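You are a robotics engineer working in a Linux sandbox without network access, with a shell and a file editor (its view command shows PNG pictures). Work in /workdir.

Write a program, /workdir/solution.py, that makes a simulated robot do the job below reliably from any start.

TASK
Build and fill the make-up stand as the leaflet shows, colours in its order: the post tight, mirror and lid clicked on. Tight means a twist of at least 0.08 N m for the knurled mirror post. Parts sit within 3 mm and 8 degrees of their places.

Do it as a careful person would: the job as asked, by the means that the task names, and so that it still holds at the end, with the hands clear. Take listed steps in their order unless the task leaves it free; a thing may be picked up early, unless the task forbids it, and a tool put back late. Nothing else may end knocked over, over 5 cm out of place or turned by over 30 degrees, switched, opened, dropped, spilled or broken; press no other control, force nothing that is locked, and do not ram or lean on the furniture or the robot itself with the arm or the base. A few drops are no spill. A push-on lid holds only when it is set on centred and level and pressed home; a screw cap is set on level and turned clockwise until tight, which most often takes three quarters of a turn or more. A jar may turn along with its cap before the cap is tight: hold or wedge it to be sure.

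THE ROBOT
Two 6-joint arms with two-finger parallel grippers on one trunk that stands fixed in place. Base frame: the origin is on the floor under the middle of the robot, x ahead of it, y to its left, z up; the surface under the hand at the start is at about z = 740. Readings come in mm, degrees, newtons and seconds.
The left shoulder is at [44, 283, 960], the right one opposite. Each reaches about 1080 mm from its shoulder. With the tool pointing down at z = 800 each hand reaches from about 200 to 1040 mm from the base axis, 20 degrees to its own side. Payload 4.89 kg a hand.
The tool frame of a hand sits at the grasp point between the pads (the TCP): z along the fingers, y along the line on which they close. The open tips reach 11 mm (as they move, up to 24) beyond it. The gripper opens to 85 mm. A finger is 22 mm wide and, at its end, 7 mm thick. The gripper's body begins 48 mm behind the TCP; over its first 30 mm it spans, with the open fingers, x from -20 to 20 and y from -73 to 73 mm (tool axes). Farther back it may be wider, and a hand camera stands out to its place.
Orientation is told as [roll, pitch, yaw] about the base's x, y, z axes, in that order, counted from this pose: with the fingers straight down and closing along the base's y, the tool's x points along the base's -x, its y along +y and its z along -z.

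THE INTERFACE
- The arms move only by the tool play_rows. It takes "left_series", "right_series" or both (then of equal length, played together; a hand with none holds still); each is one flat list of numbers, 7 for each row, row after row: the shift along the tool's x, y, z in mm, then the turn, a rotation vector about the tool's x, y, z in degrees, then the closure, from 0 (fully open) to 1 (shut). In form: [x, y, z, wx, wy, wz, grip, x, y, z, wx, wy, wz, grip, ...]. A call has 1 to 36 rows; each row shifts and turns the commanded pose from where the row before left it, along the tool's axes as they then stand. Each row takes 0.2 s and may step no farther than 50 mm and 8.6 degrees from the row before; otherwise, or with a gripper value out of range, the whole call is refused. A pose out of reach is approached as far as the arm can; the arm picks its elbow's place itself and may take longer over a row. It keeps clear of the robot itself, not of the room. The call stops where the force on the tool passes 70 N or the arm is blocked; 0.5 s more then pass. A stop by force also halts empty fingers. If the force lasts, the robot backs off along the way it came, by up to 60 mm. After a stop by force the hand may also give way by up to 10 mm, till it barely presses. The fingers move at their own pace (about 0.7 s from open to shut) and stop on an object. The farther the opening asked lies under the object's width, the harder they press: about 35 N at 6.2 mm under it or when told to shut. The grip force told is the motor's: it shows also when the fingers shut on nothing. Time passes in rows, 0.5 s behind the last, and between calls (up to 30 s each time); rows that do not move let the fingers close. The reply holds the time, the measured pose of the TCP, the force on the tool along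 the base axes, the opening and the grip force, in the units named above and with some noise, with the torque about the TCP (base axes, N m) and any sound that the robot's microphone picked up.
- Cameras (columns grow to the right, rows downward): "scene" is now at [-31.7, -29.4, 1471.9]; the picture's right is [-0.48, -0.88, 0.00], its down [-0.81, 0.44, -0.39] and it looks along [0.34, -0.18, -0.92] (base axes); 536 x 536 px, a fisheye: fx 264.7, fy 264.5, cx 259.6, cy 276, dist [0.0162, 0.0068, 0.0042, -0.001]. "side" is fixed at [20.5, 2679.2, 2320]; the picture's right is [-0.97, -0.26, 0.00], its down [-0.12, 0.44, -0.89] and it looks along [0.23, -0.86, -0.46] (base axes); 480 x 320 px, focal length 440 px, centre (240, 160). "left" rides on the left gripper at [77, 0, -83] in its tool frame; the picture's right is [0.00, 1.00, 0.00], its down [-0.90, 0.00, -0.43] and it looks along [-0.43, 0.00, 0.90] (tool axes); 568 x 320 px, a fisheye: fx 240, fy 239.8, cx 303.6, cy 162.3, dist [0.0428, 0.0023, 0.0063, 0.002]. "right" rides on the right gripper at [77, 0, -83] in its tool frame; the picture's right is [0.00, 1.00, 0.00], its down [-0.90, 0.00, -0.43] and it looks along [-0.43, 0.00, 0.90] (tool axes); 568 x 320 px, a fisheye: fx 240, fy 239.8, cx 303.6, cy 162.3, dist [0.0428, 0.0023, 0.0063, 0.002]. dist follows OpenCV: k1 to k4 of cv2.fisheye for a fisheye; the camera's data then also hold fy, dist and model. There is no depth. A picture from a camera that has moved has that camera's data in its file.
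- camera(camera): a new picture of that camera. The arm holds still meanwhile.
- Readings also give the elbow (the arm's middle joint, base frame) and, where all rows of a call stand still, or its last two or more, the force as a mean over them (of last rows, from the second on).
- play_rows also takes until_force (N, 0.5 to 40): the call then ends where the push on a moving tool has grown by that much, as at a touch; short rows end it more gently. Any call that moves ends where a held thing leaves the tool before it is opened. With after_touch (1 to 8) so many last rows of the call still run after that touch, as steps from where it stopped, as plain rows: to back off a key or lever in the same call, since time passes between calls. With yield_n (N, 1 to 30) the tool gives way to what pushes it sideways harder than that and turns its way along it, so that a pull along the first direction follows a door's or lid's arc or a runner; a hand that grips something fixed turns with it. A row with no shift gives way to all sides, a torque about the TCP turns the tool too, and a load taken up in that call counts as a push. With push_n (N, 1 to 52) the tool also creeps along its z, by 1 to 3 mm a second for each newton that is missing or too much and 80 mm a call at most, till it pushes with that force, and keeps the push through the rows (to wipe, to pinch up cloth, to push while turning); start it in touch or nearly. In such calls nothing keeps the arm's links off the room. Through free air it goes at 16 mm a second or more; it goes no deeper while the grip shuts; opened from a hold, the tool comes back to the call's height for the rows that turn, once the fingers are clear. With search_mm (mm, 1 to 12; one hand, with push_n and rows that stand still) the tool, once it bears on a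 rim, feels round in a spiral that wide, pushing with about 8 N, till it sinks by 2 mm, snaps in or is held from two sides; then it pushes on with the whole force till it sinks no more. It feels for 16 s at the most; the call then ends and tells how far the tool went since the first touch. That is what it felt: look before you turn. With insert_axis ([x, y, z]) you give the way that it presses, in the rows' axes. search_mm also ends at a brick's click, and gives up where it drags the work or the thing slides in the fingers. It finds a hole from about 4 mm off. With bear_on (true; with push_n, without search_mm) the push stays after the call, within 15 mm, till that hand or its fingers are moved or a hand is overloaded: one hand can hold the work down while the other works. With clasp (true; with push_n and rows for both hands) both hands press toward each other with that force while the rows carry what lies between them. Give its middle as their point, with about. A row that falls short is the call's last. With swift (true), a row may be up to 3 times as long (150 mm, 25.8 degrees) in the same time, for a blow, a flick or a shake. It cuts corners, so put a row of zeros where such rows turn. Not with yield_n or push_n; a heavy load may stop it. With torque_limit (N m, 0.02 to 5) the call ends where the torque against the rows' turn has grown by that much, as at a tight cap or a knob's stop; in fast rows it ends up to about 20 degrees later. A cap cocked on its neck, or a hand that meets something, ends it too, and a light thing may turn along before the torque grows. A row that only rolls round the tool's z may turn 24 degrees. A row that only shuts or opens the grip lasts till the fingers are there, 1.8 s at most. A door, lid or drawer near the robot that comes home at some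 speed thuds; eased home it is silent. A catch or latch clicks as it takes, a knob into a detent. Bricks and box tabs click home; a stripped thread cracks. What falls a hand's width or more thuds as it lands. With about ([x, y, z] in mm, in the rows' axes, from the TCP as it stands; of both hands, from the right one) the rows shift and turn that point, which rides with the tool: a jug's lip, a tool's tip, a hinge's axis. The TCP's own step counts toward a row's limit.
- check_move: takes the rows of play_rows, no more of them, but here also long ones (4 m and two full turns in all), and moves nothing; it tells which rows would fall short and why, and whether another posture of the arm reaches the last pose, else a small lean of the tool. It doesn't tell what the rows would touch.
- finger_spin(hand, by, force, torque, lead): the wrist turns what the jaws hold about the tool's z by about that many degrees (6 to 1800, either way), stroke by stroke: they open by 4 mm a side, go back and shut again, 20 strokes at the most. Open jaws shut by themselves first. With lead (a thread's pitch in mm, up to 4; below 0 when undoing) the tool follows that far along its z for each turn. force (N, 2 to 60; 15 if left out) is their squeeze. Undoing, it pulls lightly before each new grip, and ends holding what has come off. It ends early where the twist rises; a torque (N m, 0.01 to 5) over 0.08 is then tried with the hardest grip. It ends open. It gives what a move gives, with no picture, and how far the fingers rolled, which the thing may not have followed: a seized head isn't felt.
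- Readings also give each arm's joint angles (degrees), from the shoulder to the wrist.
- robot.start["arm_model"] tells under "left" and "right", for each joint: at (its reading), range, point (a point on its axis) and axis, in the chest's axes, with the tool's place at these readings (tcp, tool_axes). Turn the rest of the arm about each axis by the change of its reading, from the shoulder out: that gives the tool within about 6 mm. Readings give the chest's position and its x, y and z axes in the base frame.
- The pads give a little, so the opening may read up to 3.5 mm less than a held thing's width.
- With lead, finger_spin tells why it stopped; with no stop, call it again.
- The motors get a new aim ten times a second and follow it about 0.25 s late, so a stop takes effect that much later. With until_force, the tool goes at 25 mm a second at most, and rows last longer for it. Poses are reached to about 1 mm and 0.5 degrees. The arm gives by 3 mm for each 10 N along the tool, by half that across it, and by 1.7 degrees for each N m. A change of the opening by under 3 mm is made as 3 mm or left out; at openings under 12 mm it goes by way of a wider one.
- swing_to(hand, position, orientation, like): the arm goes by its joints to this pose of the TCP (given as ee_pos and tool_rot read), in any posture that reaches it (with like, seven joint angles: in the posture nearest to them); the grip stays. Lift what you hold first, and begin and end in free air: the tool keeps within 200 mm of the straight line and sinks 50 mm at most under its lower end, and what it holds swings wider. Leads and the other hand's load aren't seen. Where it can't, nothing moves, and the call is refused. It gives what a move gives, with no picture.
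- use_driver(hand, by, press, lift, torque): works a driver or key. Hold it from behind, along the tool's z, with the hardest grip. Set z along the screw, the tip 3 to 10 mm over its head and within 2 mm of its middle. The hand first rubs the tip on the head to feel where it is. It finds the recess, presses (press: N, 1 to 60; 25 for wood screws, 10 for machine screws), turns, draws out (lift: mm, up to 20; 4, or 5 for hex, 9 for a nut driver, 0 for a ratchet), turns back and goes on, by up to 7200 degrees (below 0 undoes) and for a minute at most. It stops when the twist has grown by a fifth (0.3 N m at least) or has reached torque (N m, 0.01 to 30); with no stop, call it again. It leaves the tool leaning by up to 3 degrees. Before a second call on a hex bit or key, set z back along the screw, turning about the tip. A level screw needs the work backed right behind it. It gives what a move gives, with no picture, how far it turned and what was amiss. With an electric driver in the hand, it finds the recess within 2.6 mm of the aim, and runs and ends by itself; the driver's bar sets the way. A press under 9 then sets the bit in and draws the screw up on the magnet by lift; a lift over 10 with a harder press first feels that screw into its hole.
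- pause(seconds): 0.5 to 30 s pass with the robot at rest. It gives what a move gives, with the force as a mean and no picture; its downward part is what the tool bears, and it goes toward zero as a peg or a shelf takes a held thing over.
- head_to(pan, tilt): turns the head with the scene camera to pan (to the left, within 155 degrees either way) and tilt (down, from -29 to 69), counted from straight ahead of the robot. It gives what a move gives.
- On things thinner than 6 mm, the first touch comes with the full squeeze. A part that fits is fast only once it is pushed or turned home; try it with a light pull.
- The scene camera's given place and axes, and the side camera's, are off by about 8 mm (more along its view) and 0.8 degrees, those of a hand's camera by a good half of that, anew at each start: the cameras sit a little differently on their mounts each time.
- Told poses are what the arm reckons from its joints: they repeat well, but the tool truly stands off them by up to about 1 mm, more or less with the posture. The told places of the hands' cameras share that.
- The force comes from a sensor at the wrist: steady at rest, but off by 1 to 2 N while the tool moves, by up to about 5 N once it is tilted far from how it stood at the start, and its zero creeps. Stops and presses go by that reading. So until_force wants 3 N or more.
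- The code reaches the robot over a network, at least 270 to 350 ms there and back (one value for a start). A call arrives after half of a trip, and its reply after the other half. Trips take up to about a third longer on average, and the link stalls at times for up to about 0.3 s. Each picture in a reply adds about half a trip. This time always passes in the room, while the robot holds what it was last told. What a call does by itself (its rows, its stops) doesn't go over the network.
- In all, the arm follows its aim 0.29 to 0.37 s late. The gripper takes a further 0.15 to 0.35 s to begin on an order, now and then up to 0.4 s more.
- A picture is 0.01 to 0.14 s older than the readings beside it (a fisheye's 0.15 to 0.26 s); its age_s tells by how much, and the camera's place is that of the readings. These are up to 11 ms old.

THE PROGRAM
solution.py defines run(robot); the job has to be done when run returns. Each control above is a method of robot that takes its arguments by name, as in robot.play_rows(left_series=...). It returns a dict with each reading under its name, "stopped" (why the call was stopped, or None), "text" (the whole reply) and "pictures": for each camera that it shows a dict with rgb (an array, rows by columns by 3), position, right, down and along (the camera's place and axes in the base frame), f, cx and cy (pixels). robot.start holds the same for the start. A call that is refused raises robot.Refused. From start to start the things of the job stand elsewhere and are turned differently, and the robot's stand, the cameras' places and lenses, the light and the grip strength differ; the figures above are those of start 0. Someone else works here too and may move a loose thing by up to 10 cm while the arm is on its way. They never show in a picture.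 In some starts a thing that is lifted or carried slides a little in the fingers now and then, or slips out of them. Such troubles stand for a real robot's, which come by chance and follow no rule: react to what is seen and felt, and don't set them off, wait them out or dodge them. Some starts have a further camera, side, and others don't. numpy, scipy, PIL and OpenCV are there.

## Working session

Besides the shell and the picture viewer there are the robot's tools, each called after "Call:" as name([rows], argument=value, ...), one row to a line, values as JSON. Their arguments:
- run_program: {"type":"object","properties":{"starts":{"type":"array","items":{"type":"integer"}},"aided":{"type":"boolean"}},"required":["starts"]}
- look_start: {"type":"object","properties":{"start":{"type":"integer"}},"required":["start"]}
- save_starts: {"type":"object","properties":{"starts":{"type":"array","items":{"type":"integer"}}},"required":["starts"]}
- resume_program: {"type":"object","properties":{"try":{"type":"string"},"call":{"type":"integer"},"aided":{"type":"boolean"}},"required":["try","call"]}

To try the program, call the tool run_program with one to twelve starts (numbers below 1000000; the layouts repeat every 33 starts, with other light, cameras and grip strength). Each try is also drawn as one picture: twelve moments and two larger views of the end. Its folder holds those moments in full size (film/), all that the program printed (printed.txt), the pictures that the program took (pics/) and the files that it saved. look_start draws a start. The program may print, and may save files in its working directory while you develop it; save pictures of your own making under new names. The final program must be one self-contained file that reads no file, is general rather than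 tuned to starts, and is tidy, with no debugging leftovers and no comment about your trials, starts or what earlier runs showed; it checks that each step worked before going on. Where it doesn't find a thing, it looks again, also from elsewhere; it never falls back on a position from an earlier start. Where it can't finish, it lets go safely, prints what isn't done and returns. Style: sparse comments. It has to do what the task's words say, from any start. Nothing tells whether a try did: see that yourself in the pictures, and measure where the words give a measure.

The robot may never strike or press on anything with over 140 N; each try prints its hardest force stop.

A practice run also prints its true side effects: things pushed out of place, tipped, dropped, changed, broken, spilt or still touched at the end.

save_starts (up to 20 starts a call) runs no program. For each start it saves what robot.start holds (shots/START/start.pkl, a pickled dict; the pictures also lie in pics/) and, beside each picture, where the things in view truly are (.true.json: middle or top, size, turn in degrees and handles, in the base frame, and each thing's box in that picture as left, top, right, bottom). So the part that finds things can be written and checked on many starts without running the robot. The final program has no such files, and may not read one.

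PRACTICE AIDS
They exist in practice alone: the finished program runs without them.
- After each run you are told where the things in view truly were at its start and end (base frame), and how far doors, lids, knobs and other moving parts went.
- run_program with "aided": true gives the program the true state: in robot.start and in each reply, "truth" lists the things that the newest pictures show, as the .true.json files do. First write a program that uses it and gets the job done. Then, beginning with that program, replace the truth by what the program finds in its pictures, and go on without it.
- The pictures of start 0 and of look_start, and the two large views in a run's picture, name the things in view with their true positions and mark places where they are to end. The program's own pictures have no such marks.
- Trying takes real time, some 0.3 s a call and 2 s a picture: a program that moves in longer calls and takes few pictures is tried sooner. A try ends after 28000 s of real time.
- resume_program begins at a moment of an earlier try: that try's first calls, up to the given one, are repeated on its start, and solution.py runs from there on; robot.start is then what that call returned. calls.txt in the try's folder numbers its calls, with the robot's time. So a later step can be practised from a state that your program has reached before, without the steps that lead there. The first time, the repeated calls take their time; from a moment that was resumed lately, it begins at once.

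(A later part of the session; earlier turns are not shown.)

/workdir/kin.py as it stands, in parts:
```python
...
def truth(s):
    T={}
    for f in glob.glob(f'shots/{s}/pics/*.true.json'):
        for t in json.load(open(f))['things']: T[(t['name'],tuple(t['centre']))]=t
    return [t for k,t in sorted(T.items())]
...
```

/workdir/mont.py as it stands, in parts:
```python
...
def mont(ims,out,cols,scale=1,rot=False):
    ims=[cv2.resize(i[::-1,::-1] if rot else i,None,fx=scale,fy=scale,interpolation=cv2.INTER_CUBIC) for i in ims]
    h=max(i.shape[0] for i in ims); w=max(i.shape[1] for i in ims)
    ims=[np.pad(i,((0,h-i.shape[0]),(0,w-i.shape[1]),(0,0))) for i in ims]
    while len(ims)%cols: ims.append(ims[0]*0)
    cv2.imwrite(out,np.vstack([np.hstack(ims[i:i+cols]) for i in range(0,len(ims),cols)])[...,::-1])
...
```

```bash
cd /workdir && ls && cat lib0.py lib1.py kin.py
```

```text
ba.py
cal20.npy
cal20r.npy
cam.py
kin.py
lib0.py
lib1.py
meas.py
mont.py
pics
runs
shots
solution.py
start0
texcal.pkl
texcal.py
truths.py
import numpy as np, pickle
from scipy.spatial.transform import Rotation as Rot
R0=np.diag([-1.,1,-1])
def rpy(r,p,y): return Rot.from_euler('xyz',[r,p,y],degrees=True).as_matrix()@R0
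class Bot:
    def safe(s,h,p,R,zs=980):
        p=np.array(p,float); p0,Ra=s.pose(h)
        q,m=ik(h,p,R)
        if m<3 or (q<LIM[:,0]).any() or (q>LIM[:,1]).any(): print('unreach',p,q,m); return False
        rows=[]; st=(p0,Ra)
        def yaw(R): return np.degrees(np.arctan2(-R[0,1],R[1,1]))
        way=[(np.array([*p0[:2],max(zs,p0[2])]),Ra)]
        if abs(yaw(R)-yaw(Ra))>150: way.append((np.array([*(p0[:2]+p[:2])/2,zs]),rpy(0,0,(yaw(R)+yaw(Ra))/2)))
        way+=[(np.array([*p[:2],max(zs,p[2])]),R),(p,R)]
        for w in way: rows+=s.rows(h,*w,start=st); st=w
        s.play(h,rows); s.go(h,p,R); return True
    def __init__(s,robot):
        s.r=robot; s.last=robot.start; s.g={'left':0.,'right':0.}; s.n=0
    def pose(s,h): return np.array(s.last[h+'_ee_pos'],float), rpy(*s.last[h+'_tool_rot'])
    def rows(s,h,p,R,step=45,ang=8,start=None):
        p0,Ra=start or s.pose(h)
        rv=Rot.from_matrix(Ra.T@R).as_rotvec()
        n=int(max(1,np.ceil(np.linalg.norm(p-p0)/step),np.ceil(np.degrees(np.linalg.norm(rv))/ang)))
        out=[]
        for i in range(n):
            Ri=Ra@Rot.from_rotvec(rv*i/n).as_matrix()
            out.append([*(Ri.T@(p-p0)/n),*np.degrees(rv/n),s.g[h]])
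        return out
    def play(s,h,rows,**k):
        for i in range(0,len(rows),36):
            s.last=s.r.play_rows(**{h+'_series':[float(v) for r in rows[i:i+36] for v in r]},**k)
            if s.last['stopped']: print('STOP',s.last['stopped']); break
        return s.last
    def go(s,h,p,R,step=45,**k):
        p=np.array(p,float)
        r=s.play(h,s.rows(h,p,R,step),**k)
        q,Q=s.pose(h)
        print(h,'go',p.round(1),'err',(q-p).round(1),np.degrees(Rot.from_matrix(Q@R.T).as_rotvec()).round(1),'F',r[h+'_force'],'t',r['time_s'],list(r.get('pictures',{})))
        return r
    def grip(s,h,w):
        s.g[h]=float(np.clip(1-w/85,0,1)); r=s.play(h,[[0]*6+[s.g[h]]]); print(h,'grip',w,r[h+'_width'],r[h+'_gripper_force']); return r
    def snap(s,c,name):
        r=s.r.camera(camera=c); p=r['pictures'][c]
        pickle.dump({'p':p,'r':{k:v for k,v in s.last.items() if k!='pictures'}},open(f'{name}.pkl','wb'))
        return p
LIM=np.array([[-170,170],[-95,112],[2,164],[-66,273],[-170,170],[-175,175]],float)
def ik(h,p,R):
    s=1 if h=='left' else -1
    W=np.asarray(p,float)-242*R[:,2]-[60,420*s,960]
    d=np.hypot(W[0],W[1]); phi=np.arctan2(W[1],W[0])+s*np.arcsin(134/d)
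    c,n=np.cos(phi),np.sin(phi); Z=np.array([[c,n,0],[-n,c,0],[0,0,1]])
    M=Z@R@np.array([[-1,0,0],[0,0,-s],[0,-s,0]])
    b=s*np.arccos(np.clip(M[1,1],-1,1)); a=np.arctan2(s*M[0,1],s*M[2,1]); q7=np.arctan2(s*M[1,0],-s*M[1,2])
    w=Z@W; x=w[0]-100*np.cos(a); z=w[2]+100*np.sin(a); L=np.hypot(x,z)
    ce=(L*L-425**2-392**2)/(2*425*392); e=np.arccos(np.clip(ce,-1,1))
    q2=np.arctan2(x,z)-np.arctan2(392*np.sin(e),425+392*np.cos(e))
    return np.degrees([-s*phi,q2,e,q2+e-a,s*b,q7]),817-L
def look(target,dist,az,el):
    """tool pose whose camera looks at target from azimuth az (deg, direction of view), el below horizontal"""
    R=rpy(0,-(90-25.5-el),az)
    al=R@np.array([-0.43,0,0.903]); cam=np.array(target,float)-dist*al
    return cam-R@np.array([77,0,-83.]),R
import numpy as np, pickle
from scipy.spatial.transform import Rotation as Rot
np.set_printoptions(precision=2,suppress=True,linewidth=170)
R0=np.diag([-1.,1,-1]); Z=np.array([0,0,1.])
def rpy(r,p,y): return Rot.from_euler('xyz',[r,p,y],degrees=True).as_matrix()@R0
def fr(yaw): a=np.radians(yaw); return np.array([np.cos(a),np.sin(a),0]),np.array([-np.sin(a),np.cos(a),0])
class Arm:
    def __init__(s,robot,h):
        s.r=robot; s.h=h; s.last=robot.start; s.g=max(0,1-s.last[h+'_width']/85); s.cmd=s.pose()
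    def pose(s): return np.array(s.last[s.h+'_ee_pos'],float), rpy(*s.last[s.h+'_tool_rot'])
    def F(s): return np.array(s.last[s.h+'_force'])
    def show(s,tag=''):
        r=s.last;h=s.h; extra=[l for l in r['text'].split('\n') if not l.startswith(('left_','right_','chest','head','time_s','left j','right j','truth'))]
        print(tag,'t',r['time_s'],r[h+'_ee_pos'],r[h+'_tool_rot'],'d',s.pose()[0]-s.cmd[0],'F',r[h+'_force'],'T',r[h+'_ft_torque'],'w',r[h+'_width'],r[h+'_gripper_force'],r['stopped'] or '',extra or '')
    def go(s,p,R=None,step=40,tag=None,n=None,**k):
        p=np.array(p,float); p0,Ra=s.cmd; R=Ra if R is None else R
        rv=Rot.from_matrix(Ra.T@R).as_rotvec()
        n=n or int(max(1,np.ceil(np.linalg.norm(p-p0)/step),np.ceil(np.degrees(np.linalg.norm(rv))/8)))
        rows=[[*((Ra@Rot.from_rotvec(rv*i/n).as_matrix()).T@(p-p0)/n),*np.degrees(rv/n),s.g] for i in range(n)]
        s.cmd=(p,R)
        for i in range(0,len(rows),36):
            s.last=s.r.play_rows(**{s.h+'_series':[float(v) for r in rows[i:i+36] for v in r]},**k)
            if s.last['stopped']: break
        if tag is not None or s.last['stopped']: s.show(tag)
        if s.last['stopped'] or 'push_n' in k: s.cmd=s.pose()
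    def by(s,d,**k): s.go(s.cmd[0]+d,**k)
    def grip(s,w): s.g=float(np.clip(1-w/85,0,1)); s.by([0,0,0],tag=f'grip{w}')
    def rest(s,tag='rest'): s.last=s.r.pause(seconds=0.5); s.show(tag)
    def snap(s,name):
        p=s.r.camera(camera=s.h)['pictures'][s.h]
        pickle.dump({'p':p,'r':{k:v for k,v in s.last.items() if k!='pictures'}},open(f'{name}.pkl','wb'))
def thing(robot,name,i=0): return [t for t in robot.start['truth'] if t['name']==name][i]
import numpy as np, pickle, json, glob
from scipy.spatial.transform import Rotation as Rot
def truth(s):
    T={}
    for f in glob.glob(f'shots/{s}/pics/*.true.json'):
        for t in json.load(open(f))['things']: T[(t['name'],tuple(t['centre']))]=t
    return [t for k,t in sorted(T.items())]
def start(s): return pickle.load(open(f'shots/{s}/start.pkl','rb'))
```

```bash
cd /workdir && cat cam.py ba.py texcal.py mont.py meas.py; cat solution.py | head -120
```

```text
import numpy as np, cv2
def project(p, X):
    X=np.asarray(X,float)
    R=np.array([p['right'],p['down'],p['along']],float)
    c=(X-np.asarray(p['position']))@R.T
    r=np.hypot(c[...,0],c[...,1])+1e-9
    if 'dist' in p and p.get('model')=='fisheye':
        th=np.arctan2(r,c[...,2]); k=p['dist']; t2=th*th
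        d=th*(1+t2*(k[0]+t2*(k[1]+t2*(k[2]+t2*k[3]))))
    else:
        d=r/c[...,2]
    return np.stack([p['cx']+p['f']*d*c[...,0]/r, p['cy']+p.get('fy',p['f'])*d*c[...,1]/r],-1)
def ortho(p,x0,x1,y0,y1,z,res):
    xs=np.arange(x1,x0,-res); ys=np.arange(y1,y0,-res)
    X=np.stack([*np.meshgrid(xs,ys,indexing='ij'),np.full((len(xs),len(ys)),z)],-1)
    uv=project(p,X).astype(np.float32)
    return cv2.remap(p['rgb'],uv[...,0],uv[...,1],cv2.INTER_CUBIC)
import pickle,cv2,numpy as np,sys,itertools
from scipy.optimize import least_squares
from scipy.spatial.transform import Rotation as Rot
from cam import *
from lib0 import rpy
np.set_printoptions(precision=2,suppress=True,linewidth=150)
def rays(p,uv):
    x=(uv[...,0]-p['cx'])/p['f']; y=(uv[...,1]-p['cy'])/p['fy']; d=np.hypot(x,y)+1e-12; th=d.copy(); k=p['dist']
    for _ in range(8):
        t2=th*th; th=d/(1+t2*(k[0]+t2*(k[1]+t2*(k[2]+t2*k[3]))))
    return np.stack([np.sin(th)*x/d,np.sin(th)*y/d,np.cos(th)],-1)
def corr(p,x):
    R=np.array([p['right'],p['down'],p['along']]).T
    U,_,V=np.linalg.svd(R); R=U@V
    q=dict(p); q['position']=p['position']+R@x[:3]; R=R@Rot.from_rotvec(np.radians(x[3:6])).as_matrix()
    q['right'],q['down'],q['along']=R.T
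    return q
def load(d,n): return pickle.load(open(f'{d}/{n}.pkl','rb'))['p']
if __name__=='__main__':
    d='runs/004_start20'
    names=[f'base{i}' for i in (1,2,3,4,5,6,7,8,9,10,12,14,15,16,17)]+[f'post{i}' for i in range(5)]+[f'rack{i}' for i in range(1,15)]
    P=[load(d,n) for n in names]
    # table texture patches matched in ortho views
    x=np.zeros(6)
    for it in range(3):
        O=[];M=[]
        x0,x1,y0,y1,res=560,1050,-200,620,0.7
        for p in P:
            q=corr(p,x); g=dict(q); 
            o=ortho(q,x0,x1,y0,y1,740,res).astype(np.float32)
            xs=np.arange(x1,x0,-res); ys=np.arange(y1,y0,-res); X=np.stack([*np.meshgrid(xs,ys,indexing='ij'),np.full((len(xs),len(ys)),740)],-1)
            dist=np.linalg.norm(X-q['position'],axis=-1)
            m=(o.min(-1)>90)&(o.max(-1)-o.min(-1)<25)&(dist<280)
            m=cv2.erode(m.astype(np.uint8),np.ones((49,49),np.uint8))
            g=np.log(o.mean(-1).clip(1)); g=cv2.GaussianBlur(g,(0,0),1.2)-cv2.GaussianBlur(g,(0,0),5)
            O.append(g);M.append(m)
        obs=[]; S=14 if it==0 else 5
        for i,j in itertools.combinations(range(len(P)),2):
            m=M[i]&M[j]; 
            for r in range(40,m.shape[0]-40,40):
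                for c in range(40,m.shape[1]-40,40):
                    if not m[r,c]: continue
                    t=O[i][r-22:r+23,c-22:c+23]; w=O[j][r-22-S:r+23+S,c-22-S:c+23+S]
                    cc=cv2.matchTemplate(w,t,cv2.TM_CCOEFF_NORMED); a,b=np.unravel_index(cc.argmax(),cc.shape)
                    if cc[a,b]<0.55 or min(a,b)==0 or max(a,b)==2*S: continue
                    da=0.5*(cc[a-1,b]-cc[a+1,b])/(cc[a-1,b]-2*cc[a,b]+cc[a+1,b]); db=0.5*(cc[a,b-1]-cc[a,b+1])/(cc[a,b-1]-2*cc[a,b]+cc[a,b+1])
                    A=[x1-r*res,y1-c*res,740]; B=[x1-(r+a+da-S)*res,y1-(c+b+db-S)*res,740]
                    obs.append((i,j,*rays(P[i],project(corr(P[i],x),A)),*rays(P[j],project(corr(P[j],x),B))))
        obs=np.array(obs); I=obs[:,0].astype(int); J=obs[:,1].astype(int)
        def f(x):
            Q=[corr(p,x) for p in P]; C=np.array([q['position'] for q in Q]); R=np.array([[q['right'],q['down'],q['along']] for q in Q])
            def hit(I,r):
                w=np.einsum('nk,nkj->nj',r,R[I]); return C[I]+w*((x[6]+740-C[I,2])/w[:,2])[:,None]
            return (hit(I,obs[:,2:5])-hit(J,obs[:,5:8]))[:,:2].ravel()
        r=least_squares(f,np.r_[x[:6],0],loss='soft_l1',f_scale=0.5); x=r.x
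        print(len(obs),x,np.median(np.abs(r.fun)),np.percentile(np.abs(r.fun),90))
    np.save('cal20.npy',x)
    e=r.fun.reshape(-1,2)
    for i,n in enumerate(names): 
        v=np.r_[e[I==i],-e[J==i]]
        print(n,len(v),np.median(v,0) if len(v) else '',end='; ')
from ba import *
def texcal(P,box,maxd=330):
    x=np.zeros(7); x0,x1,y0,y1=box; res=0.8
    xs=np.arange(x1,x0,-res); ys=np.arange(y1,y0,-res); X=np.stack([*np.meshgrid(xs,ys,indexing='ij'),np.full((len(xs),len(ys)),740)],-1)
    for it in range(3):
        O=[];M=[]
        for p in P:
            q=corr(p,x); o=ortho(q,x0,x1,y0,y1,740,res).astype(np.float32)
            dist=np.linalg.norm(X-q['position'],axis=-1)
            wb=np.median(o[(o.min(-1)>90)],0); o2=o/wb*wb.mean()
            m=(o.min(-1)>70)&(o2.max(-1)-o2.min(-1)<22)&(dist<maxd)&(X[...,0]>590)
            m=cv2.erode(m.astype(np.uint8),np.ones((59,59),np.uint8))
            g=np.log(o.mean(-1).clip(1)); g=cv2.GaussianBlur(g,(0,0),1.3)-cv2.GaussianBlur(g,(0,0),5)
            O.append(g);M.append(m)
        obs=[]; S=14 if it==0 else 4; H=27
        for i,j in itertools.combinations(range(len(P)),2):
            m=M[i]&M[j]
            for r in range(45,m.shape[0]-45,25):
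                for c in range(45,m.shape[1]-45,25):
                    if not m[r,c]: continue
                    t=O[i][r-H:r+H+1,c-H:c+H+1]; w=O[j][r-H-S:r+H+1+S,c-H-S:c+H+1+S]
                    cc=cv2.matchTemplate(w,t,cv2.TM_CCOEFF_NORMED); a,b=np.unravel_index(cc.argmax(),cc.shape)
                    if cc[a,b]<0.4 or min(a,b)==0 or max(a,b)==2*S: continue
                    da=0.5*(cc[a-1,b]-cc[a+1,b])/(cc[a-1,b]-2*cc[a,b]+cc[a+1,b]); db=0.5*(cc[a,b-1]-cc[a,b+1])/(cc[a,b-1]-2*cc[a,b]+cc[a,b+1])
                    A=[x1-r*res,y1-c*res,740]; B=[x1-(r+a+da-S)*res,y1-(c+b+db-S)*res,740]
                    obs.append((i,j,*rays(P[i],project(corr(P[i],x),A)),*rays(P[j],project(corr(P[j],x),B))))
        obs=np.array(obs); I=obs[:,0].astype(int); J=obs[:,1].astype(int)
        def f(x):
            Q=[corr(p,x) for p in P]; C=np.array([q['position'] for q in Q]); R=np.array([[q['right'],q['down'],q['along']] for q in Q])
            def hit(I,r):
                w=np.einsum('nk,nkj->nj',r,R[I]); return C[I]+w*((740-C[I,2])/w[:,2])[:,None]
            return (hit(I,obs[:,2:5])-hit(J,obs[:,5:8]))[:,:2].ravel()
        r=least_squares(f,x[:6],loss='soft_l1',f_scale=0.5); x=r.x
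    return x,len(obs),np.median(np.abs(r.fun))
if __name__=='__main__':
    out={}
    for s in (1,3,4,7,9,13):
        for h,sg in (('left',1),('right',-1)):
            P=[load(f'runs/006_start{s}',f'{h}_t{i}') for i in range(6)]
            try:
                x,n,e=texcal(P,(540,900,430*sg-220,430*sg+220)); out[s,h]=x; print(s,h,x,n,round(e,2),P[0]['f'],P[0]['cx'],P[0]['cy'])
            except Exception as ex: print(s,h,'fail',ex)
    pickle.dump(out,open('texcal.pkl','wb'))
import pickle,sys,cv2,numpy as np
def mont(ims,out,cols,scale=1,rot=False):
    ims=[cv2.resize(i[::-1,::-1] if rot else i,None,fx=scale,fy=scale,interpolation=cv2.INTER_CUBIC) for i in ims]
    h=max(i.shape[0] for i in ims); w=max(i.shape[1] for i in ims)
    ims=[np.pad(i,((0,h-i.shape[0]),(0,w-i.shape[1]),(0,0))) for i in ims]
    while len(ims)%cols: ims.append(ims[0]*0)
    cv2.imwrite(out,np.vstack([np.hstack(ims[i:i+cols]) for i in range(0,len(ims),cols)])[...,::-1])
if __name__=='__main__':
    d,cols,scale=sys.argv[1],int(sys.argv[2]),float(sys.argv[3])
    mont([pickle.load(open(f'{d}/{n}.pkl','rb'))['p']['rgb'] for n in sys.argv[4:]],'/tmp/m.png',cols,scale,True)
from ba import *
X20=np.load('cal20.npy')
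def L(n): return corr(load('runs/004_start20',n),X20)
def plane(p,o,u,v,ur,vr,res):
    us=np.arange(ur[0],ur[1]+1e-6,res); vs=np.arange(vr[1],vr[0]-1e-6,-res)
    X=np.array(o)+us[None,:,None]*np.array(u)+vs[:,None,None]*np.array(v)
    uv=project(p,X).astype(np.float32)
    return cv2.remap(p['rgb'],uv[...,0],uv[...,1],cv2.INTER_CUBIC)
def grid(im,ur,vr,res,step=10):
    im=im.copy()
    for u in range(int(np.ceil(ur[0]/step))*step,int(ur[1])+1,step):
        c=int(round((u-ur[0])/res)); cv2.line(im,(c,0),(c,8),(0,0,255),1); cv2.putText(im,str(u),(c-10,20),0,0.35,(0,0,255),1)
        for v in range(int(np.ceil(vr[0]/step))*step,int(vr[1])+1,step): im[min(im.shape[0]-1,int(round((vr[1]-v)/res))),min(c,im.shape[1]-1)]=(0,255,255)
    for v in range(int(np.ceil(vr[0]/step))*step,int(vr[1])+1,step):
        r=int(round((vr[1]-v)/res)); cv2.line(im,(0,r),(8,r),(0,0,255),1); cv2.putText(im,str(v),(10,r+4),0,0.35,(0,0,255),1)
    return im
def frame(yaw): a=np.radians(yaw); return np.array([np.cos(a),np.sin(a),0]),np.array([-np.sin(a),np.cos(a),0])
def stack(ims):
    A=np.array(ims,float); ok=(A.max(-1)>0)&((A.max(-1)-A.min(-1)>12)|(A.max(-1)>150)); A[~ok]=np.nan
    import warnings; warnings.simplefilter('ignore')
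    return np.nan_to_num(np.nanmean(A,0)).astype(np.uint8)
def save(im,f='/tmp/m.png'): cv2.imwrite(f,im[...,::-1])
import numpy as np, pickle
from scipy.spatial.transform import Rotation as Rot
np.set_printoptions(precision=2,suppress=True,linewidth=170)
R0=np.diag([-1.,1,-1]); Z=np.array([0,0,1.])
def rpy(r,p,y): return Rot.from_euler('xyz',[r,p,y],degrees=True).as_matrix()@R0
def fr(yaw): a=np.radians(yaw); return np.array([np.cos(a),np.sin(a),0]),np.array([-np.sin(a),np.cos(a),0])
class Arm:
    def __init__(s,robot,h):
        s.r=robot; s.h=h; s.last=robot.start; s.g=max(0,1-s.last[h+'_width']/85); s.cmd=s.pose()
    def pose(s): return np.array(s.last[s.h+'_ee_pos'],float), rpy(*s.last[s.h+'_tool_rot'])
    def F(s): return np.array(s.last[s.h+'_force'])
    def show(s,tag=''):
        r=s.last;h=s.h; extra=[l for l in r['text'].split('\n') if not l.startswith(('left_','right_','chest','head','time_s','left j','right j','truth'))]
        print(tag,'t',r['time_s'],r[h+'_ee_pos'],r[h+'_tool_rot'],'d',s.pose()[0]-s.cmd[0],'F',r[h+'_force'],'T',r[h+'_ft_torque'],'w',r[h+'_width'],r[h+'_gripper_force'],r['stopped'] or '',extra or '')
    def go(s,p,R=None,step=40,tag=None,n=None,**k):
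        p=np.array(p,float); p0,Ra=s.cmd; R=Ra if R is None else R
        rv=Rot.from_matrix(Ra.T@R).as_rotvec()
        n=n or int(max(1,np.ceil(np.linalg.norm(p-p0)/step),np.ceil(np.degrees(np.linalg.norm(rv))/8)))
        rows=[[*((Ra@Rot.from_rotvec(rv*i/n).as_matrix()).T@(p-p0)/n),*np.degrees(rv/n),s.g] for i in range(n)]
        s.cmd=(p,R)
        for i in range(0,len(rows),36):
            s.last=s.r.play_rows(**{s.h+'_series':[float(v) for r in rows[i:i+36] for v in r]},**k)
            if s.last['stopped']: break
        if tag is not None or s.last['stopped']: s.show(tag)
        if s.last['stopped'] or 'push_n' in k: s.cmd=s.pose()
    def by(s,d,**k): s.go(s.cmd[0]+d,**k)
    def grip(s,w): s.g=float(np.clip(1-w/85,0,1)); s.by([0,0,0],tag=f'grip{w}')
    def rest(s,tag='rest'): s.last=s.r.pause(seconds=0.5); s.show(tag)
    def snap(s,name):
        p=s.r.camera(camera=s.h)['pictures'][s.h]
        pickle.dump({'p':p,'r':{k:v for k,v in s.last.items() if k!='pictures'}},open(f'{name}.pkl','wb'))
def thing(robot,name,i=0): return [t for t in robot.start['truth'] if t['name']==name][i]
def run(robot):
    A={1:Arm(robot,'left'),-1:Arm(robot,'right')}
    for s in A: A[s].go([450,520*s,1050],rpy(0,0,0))
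    for s in A:
        a=A[s]
        for i,(x,y,z,yaw,w) in enumerate(((600,330,1020,0,85),(620,60,1020,0,55),(790,150,980,90,85),(830,400,980,-90,30))):
            a.g=1-w/85
            if i==3: a.go([810,275*s,980],rpy(0,0,0))
            a.go([x,y*s,z],rpy(0,0,yaw*s),step=48); a.snap(f'{a.h}_s{i}')
        a.g=0; a.go([720,420*s,960],rpy(0,0,-45*s))
        c=np.array([700,430*s,740.])
        for i,(az,el) in enumerate(((-90,90),(-90,60),(0,85),(0,55),(80,65),(140,88))):
            R=rpy(0,-(64.5-el),az*s); al=R@np.array([-0.43,0,0.903]); p=c-250*al-R@np.array([77,0,-83.]); p[2]=max(p[2],900)
            a.go(p,R,step=48); a.snap(f'{a.h}_t{i}')
        a.go([600,450*s,1000],rpy(0,0,70*s),step=48)
        a.go([450,520*s,1050],rpy(0,0,0),step=48)
    a=A[1]; a.go([600,520,900],rpy(0,0,0))
    t=robot.start['truth']
    if all(np.hypot(k['centre'][0]-600,k['centre'][1]-520)>130 for k in t) and robot.start['left_ee_pos'][0]>640:
      for w,z in ((85,757),(50,767),(10,770)):
        a.go([600,520,790]); a.grip(w); a.go([600,520,z],step=10); out=[]
        for i in range(14):
            a.by([0,0,-1]); out.append((a.last['left_ee_pos'][2],a.F()[2].item()))
            if a.F()[2]>8: break
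        print(w,out)
      a.go([600,520,900])
```

View /workdir/start0/pics/000_scene.png

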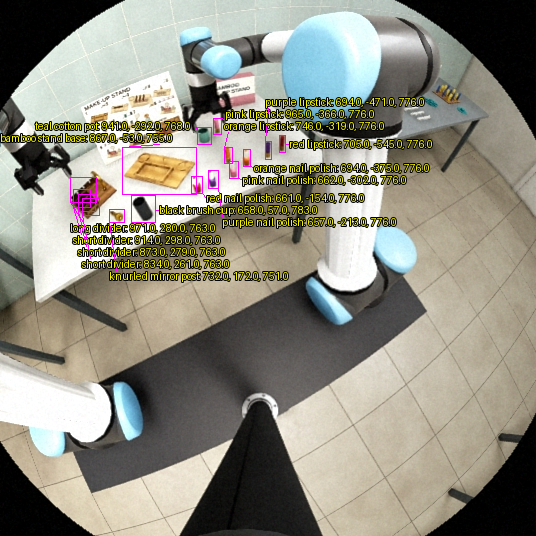

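```bash
cd /workdir && python mont.py runs/003_start0 2 1.5 leaf0 leaf1 leaf2 leaf3 && cp /tmp/m.png /tmp/a.png; python mont.py runs/006_start3 2 1.3 left_s0 right_s0 left_s1 right_s1 left_s2 right_s2 left_s3 right_s3; python - <<'E'
from kin import *
for t in truth(3): print(t)
E
```

```text
{'name': 'bamboo stand base', 'centre': [813.0, 169.0, 755.0], 'size': [280.0, 150.0, 30.0], 'yaw': -178.0, 'tilt': 0, 'foot_top_z': [740.0, 770.0], 'box': [140, 161, 244, 278]}
{'name': 'black brush cup', 'centre': [649.0, 351.0, 783.0], 'size': [48.0, 48.0, 85.0], 'yaw': -174.0, 'tilt': 0, 'foot_top_z': [740.0, 825.0], 'box': [258, 133, 298, 190]}
{'name': 'knurled mirror post', 'centre': [612.0, 84.0, 751.0], 'size': [32.0, 32.0, 73.0], 'yaw': 146.0, 'tilt': 98, 'foot_top_z': [726.0, 777.0], 'box': [105, 116, 148, 141]}
{'name': 'long divider', 'centre': [1003.0, 386.0, 763.0], 'size': [145.0, 4.0, 30.0], 'yaw': -76.0, 'tilt': 0, 'foot_top_z': [748.0, 778.0], 'box': [275, 286, 337, 304]}
{'name': 'orange lipstick', 'centre': [733.0, 30.0, 776.0], 'size': [21.0, 21.0, 72.0], 'yaw': 60.0, 'tilt': 0, 'foot_top_z': [740.0, 812.0], 'box': [101, 183, 134, 217]}
{'name': 'orange nail polish', 'centre': [790.0, -264.0, 776.0], 'size': [28.0, 28.0, 72.0], 'yaw': 11.0, 'tilt': 0, 'foot_top_z': [740.0, 812.0], 'box': [33, 196, 62, 226]}
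{'name': 'pink lipstick', 'centre': [851.0, -410.0, 776.0], 'size': [21.0, 21.0, 72.0], 'yaw': -62.0, 'tilt': 0, 'foot_top_z': [740.0, 812.0], 'box': [17, 209, 41, 238]}
{'name': 'pink nail polish', 'centre': [682.0, -274.0, 776.0], 'size': [28.0, 28.0, 72.0], 'yaw': 65.0, 'tilt': 0, 'foot_top_z': [740.0, 812.0], 'box': [13, 161, 42, 184]}
{'name': 'purple lipstick', 'centre': [671.0, -57.0, 776.0], 'size': [21.0, 21.0, 72.0], 'yaw': 176.0, 'tilt': 0, 'foot_top_z': [740.0, 812.0], 'box': [61, 157, 93, 184]}
{'name': 'purple nail polish', 'centre': [886.0, -128.0, 776.0], 'size': [28.0, 28.0, 72.0], 'yaw': 56.0, 'tilt': 0, 'foot_top_z': [740.0, 812.0], 'box': [81, 230, 111, 264]}
{'name': 'red lipstick', 'centre': [922.0, -312.0, 776.0], 'size': [21.0, 21.0, 72.0], 'yaw': 131.0, 'tilt': 0, 'foot_top_z': [740.0, 812.0], 'box': [46, 232, 74, 264]}
{'name': 'red nail polish', 'centre': [808.0, -171.0, 776.0], 'size': [28.0, 28.0, 72.0], 'yaw': -54.0, 'tilt': 0, 'foot_top_z': [740.0, 812.0], 'box': [57, 204, 87, 237]}
{'name': 'short divider', 'centre': [864.0, 393.0, 763.0], 'size': [73.0, 4.0, 30.0], 'yaw': -76.0, 'tilt': 0, 'foot_top_z': [748.0, 778.0], 'box': [290, 247, 328, 265]}
{'name': 'short divider', 'centre': [906.0, 403.0, 763.0], 'size': [73.0, 4.0, 30.0], 'yaw': -76.0, 'tilt': 0, 'foot_top_z': [748.0, 778.0], 'box': [296, 261, 332, 279]}
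{'name': 'short divider', 'centre': [950.0, 414.0, 763.0], 'size': [73.0, 4.0, 30.0], 'yaw': -76.0, 'tilt': 0, 'foot_top_z': [748.0, 778.0], 'box': [301, 273, 336, 290]}
{'name': 'teal cotton pot', 'centre': [1044.0, -193.0, 768.0], 'size': [48.0, 48.0, 55.0], 'yaw': 66.0, 'tilt': 0, 'foot_top_z': [740.0, 795.0]}
```

View /tmp/a.png

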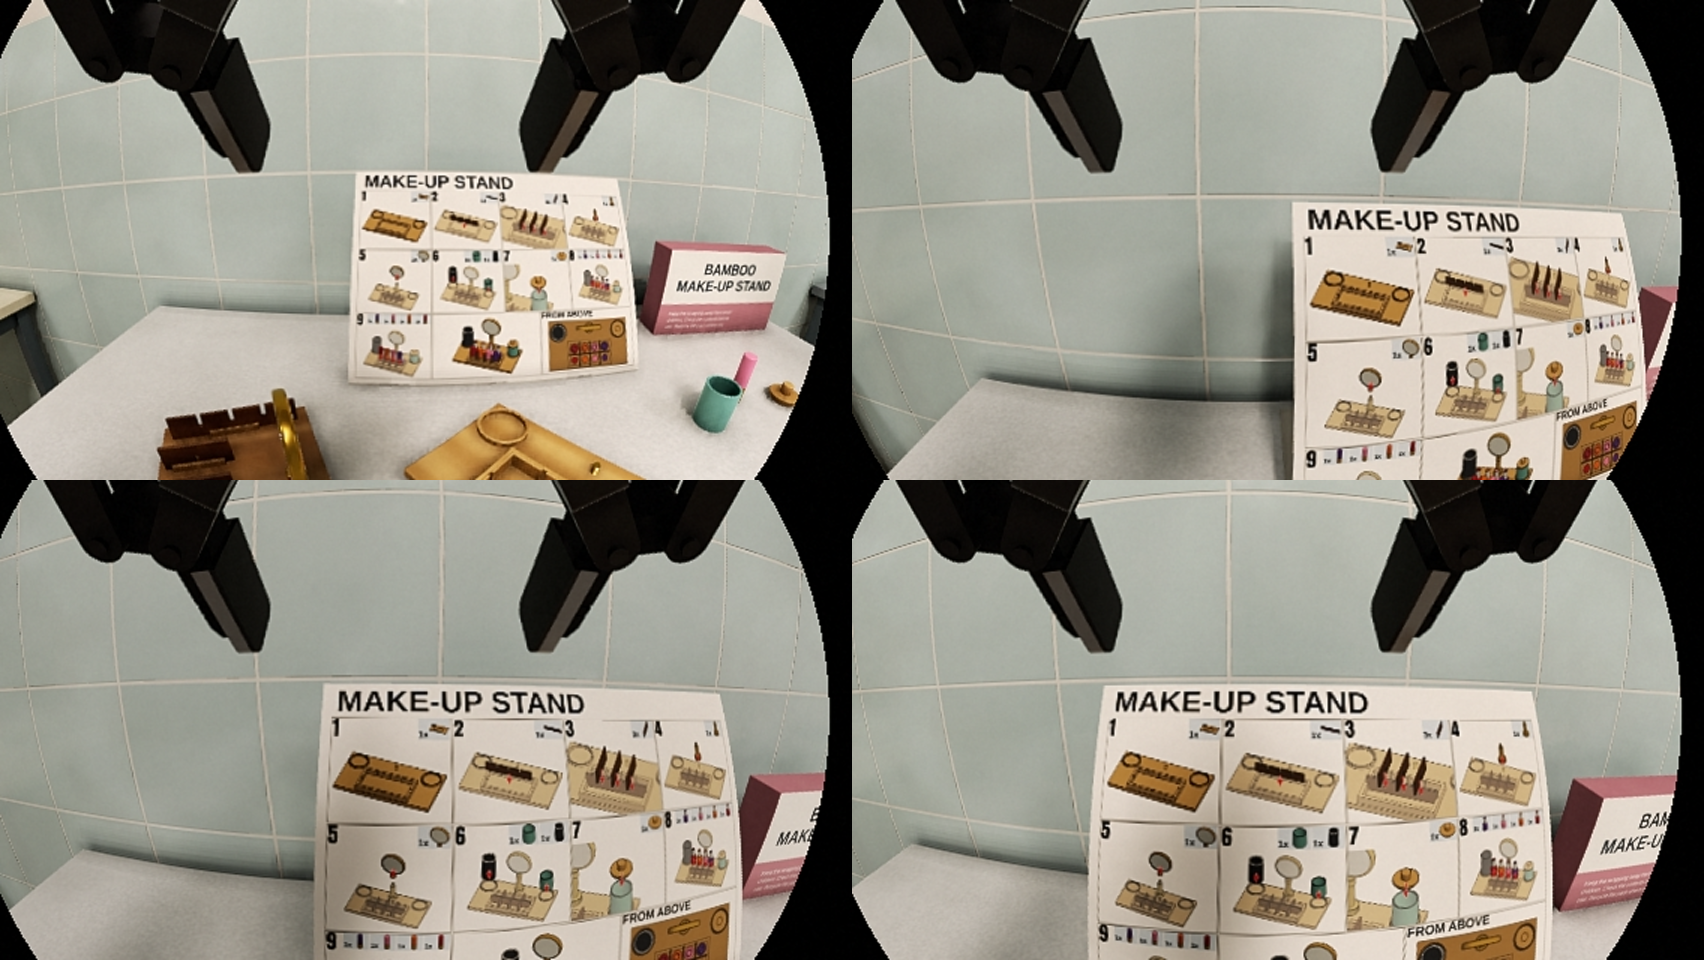

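View /tmp/m.png

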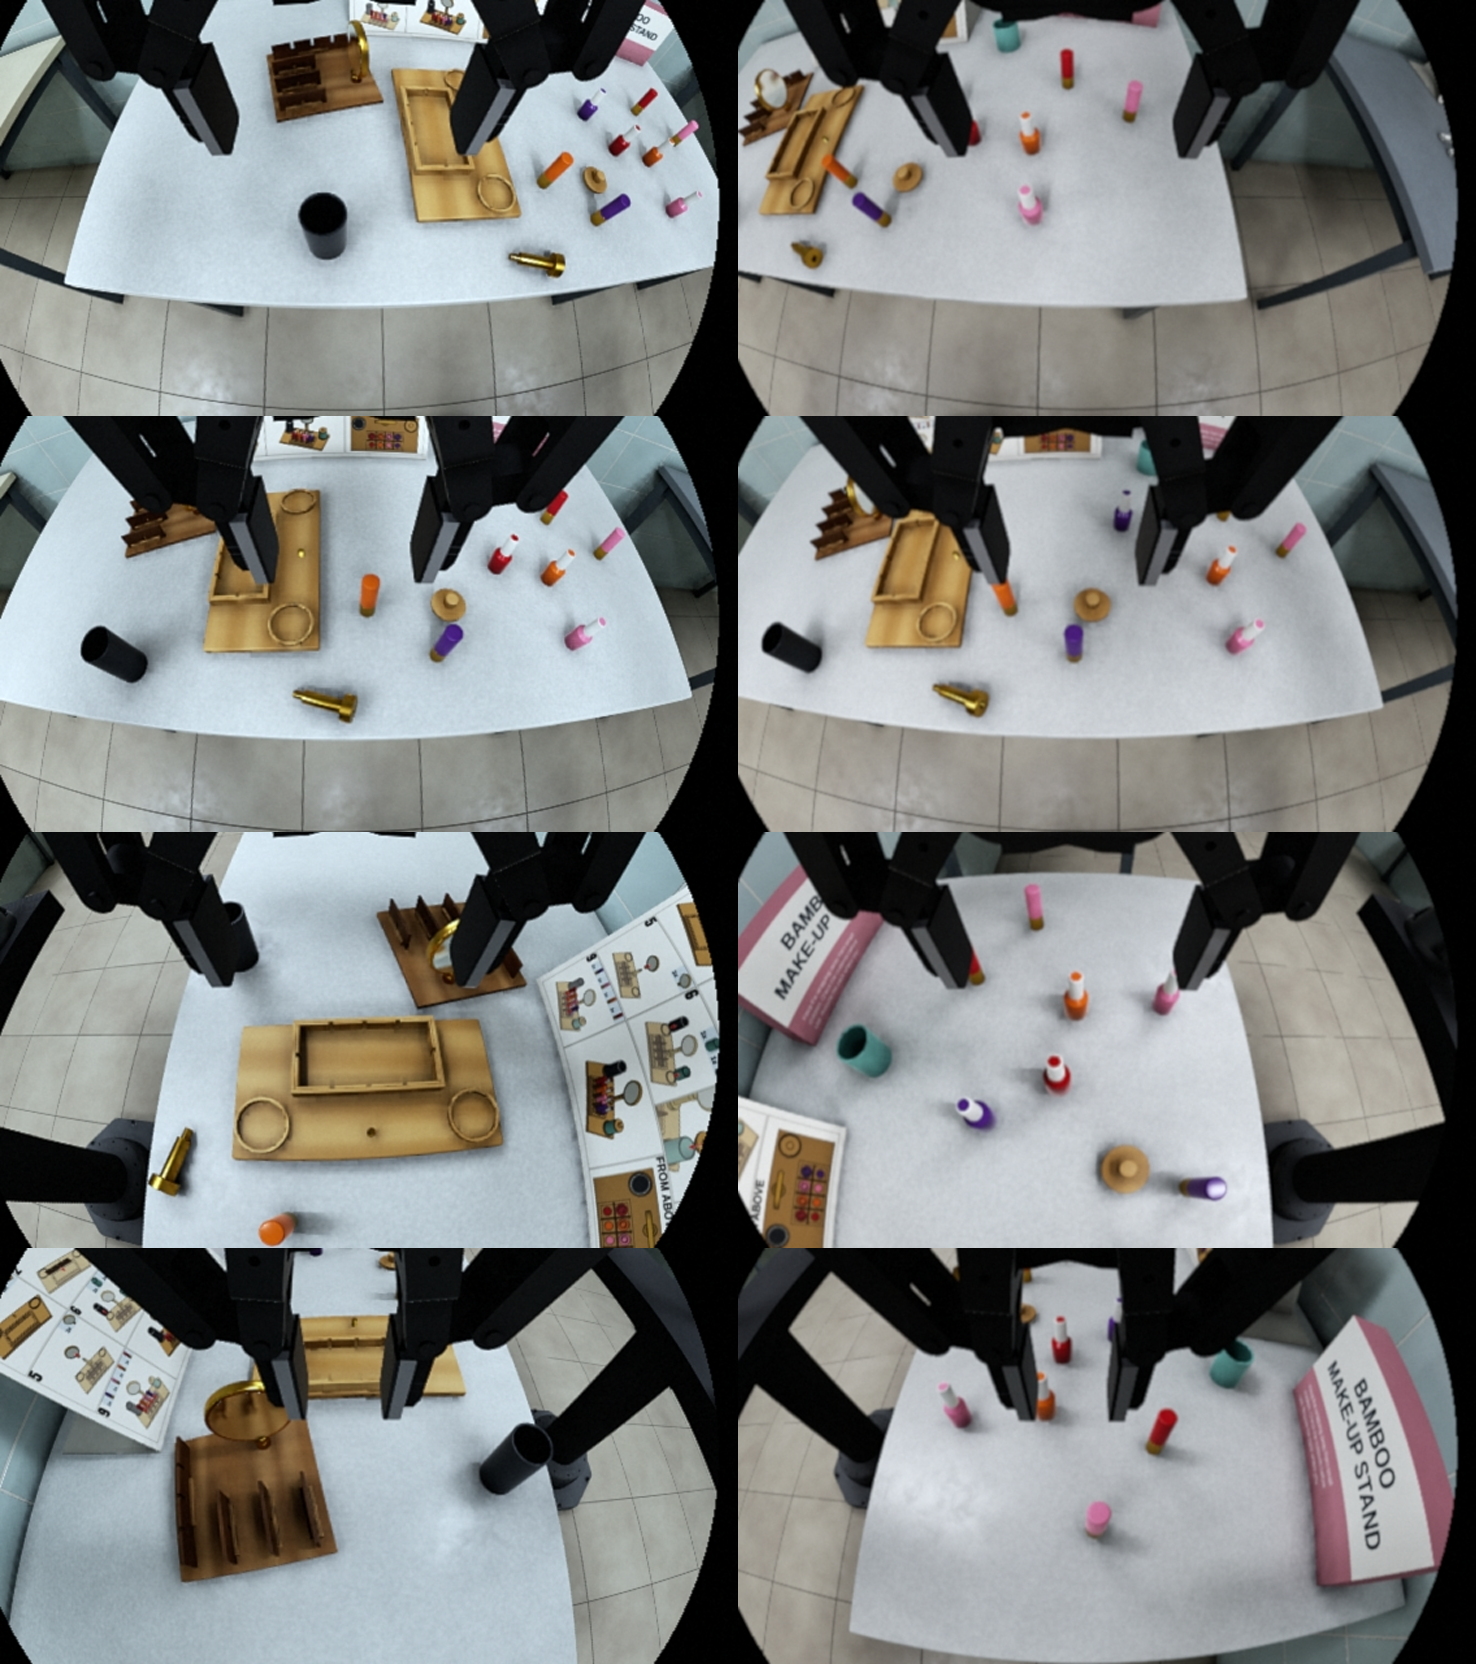

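```bash
cd /workdir && cat > lay.py <<'E'
from kin import *
import cv2
COL={'red':(220,0,0),'orange':(255,140,0),'pink':(255,130,200),'purple':(120,0,200),'teal':(0,160,150),'black':(0,0,0),'knurled':(180,160,0)}
def draw(s,k=0.3):
    im=np.full((int(640*k),int(1300*k),3),255,np.uint8)
    P=lambda x,y:(int((650-y)*k),int((1170-x)*k))
    for sg in (1,-1): cv2.circle(im,P(60,420*sg),int(925*k),(170,170,255) if sg>0 else (170,220,170),1)
    def rect(c,yaw,a,b,col,o=(0,0)):
        t=np.radians(yaw);u=np.array([np.cos(t),np.sin(t)]);v=np.array([-u[1],u[0]]);c=np.array(c[:2])+o[0]*u+o[1]*v
        cv2.polylines(im,[np.array([P(*(c+i*a/2*u+j*b/2*v)) for i,j in((1,1),(1,-1),(-1,-1),(-1,1))])],True,col,1)
    for t in truth(s):
        n=t['name'];c=t['centre']
        if 'base' in n:
            rect(c,t['yaw'],280,150,(200,140,40));rect(c,t['yaw'],154,82,(200,140,40),(0,-31.5));rect(c,t['yaw'],8,8,(0,0,0),(0,50));rect(c,t['yaw'],40,40,(0,0,0),(-108,39));rect(c,t['yaw'],40,40,(0,160,150),(108,39))
        elif 'divider' in n:
            rect(c,t['yaw'],t['size'][0],4,(90,40,10))
            if 'long' in n: rect(c,t['yaw'],170,170,(90,40,10),(0,-65));rect(c,t['yaw'],10,90,(180,160,0),(55,-95))
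        else: cv2.circle(im,P(*c[:2]),int((t['size'][0]/2 if 'post' not in n else 36)*k+.5),COL[n.split()[0]],-1 if 'post' not in n else 1)
    cv2.putText(im,str(s),(4,16),0,.55,(0,0,0),1);cv2.rectangle(im,(0,0),im.shape[1::-1],(0,0,0),1)
    return im
if __name__=='__main__':
    from mont import mont
    mont([draw(s) for s in range(33)],'/tmp/m.png',4)
E
python lay.py
```

```text
(no output)
```

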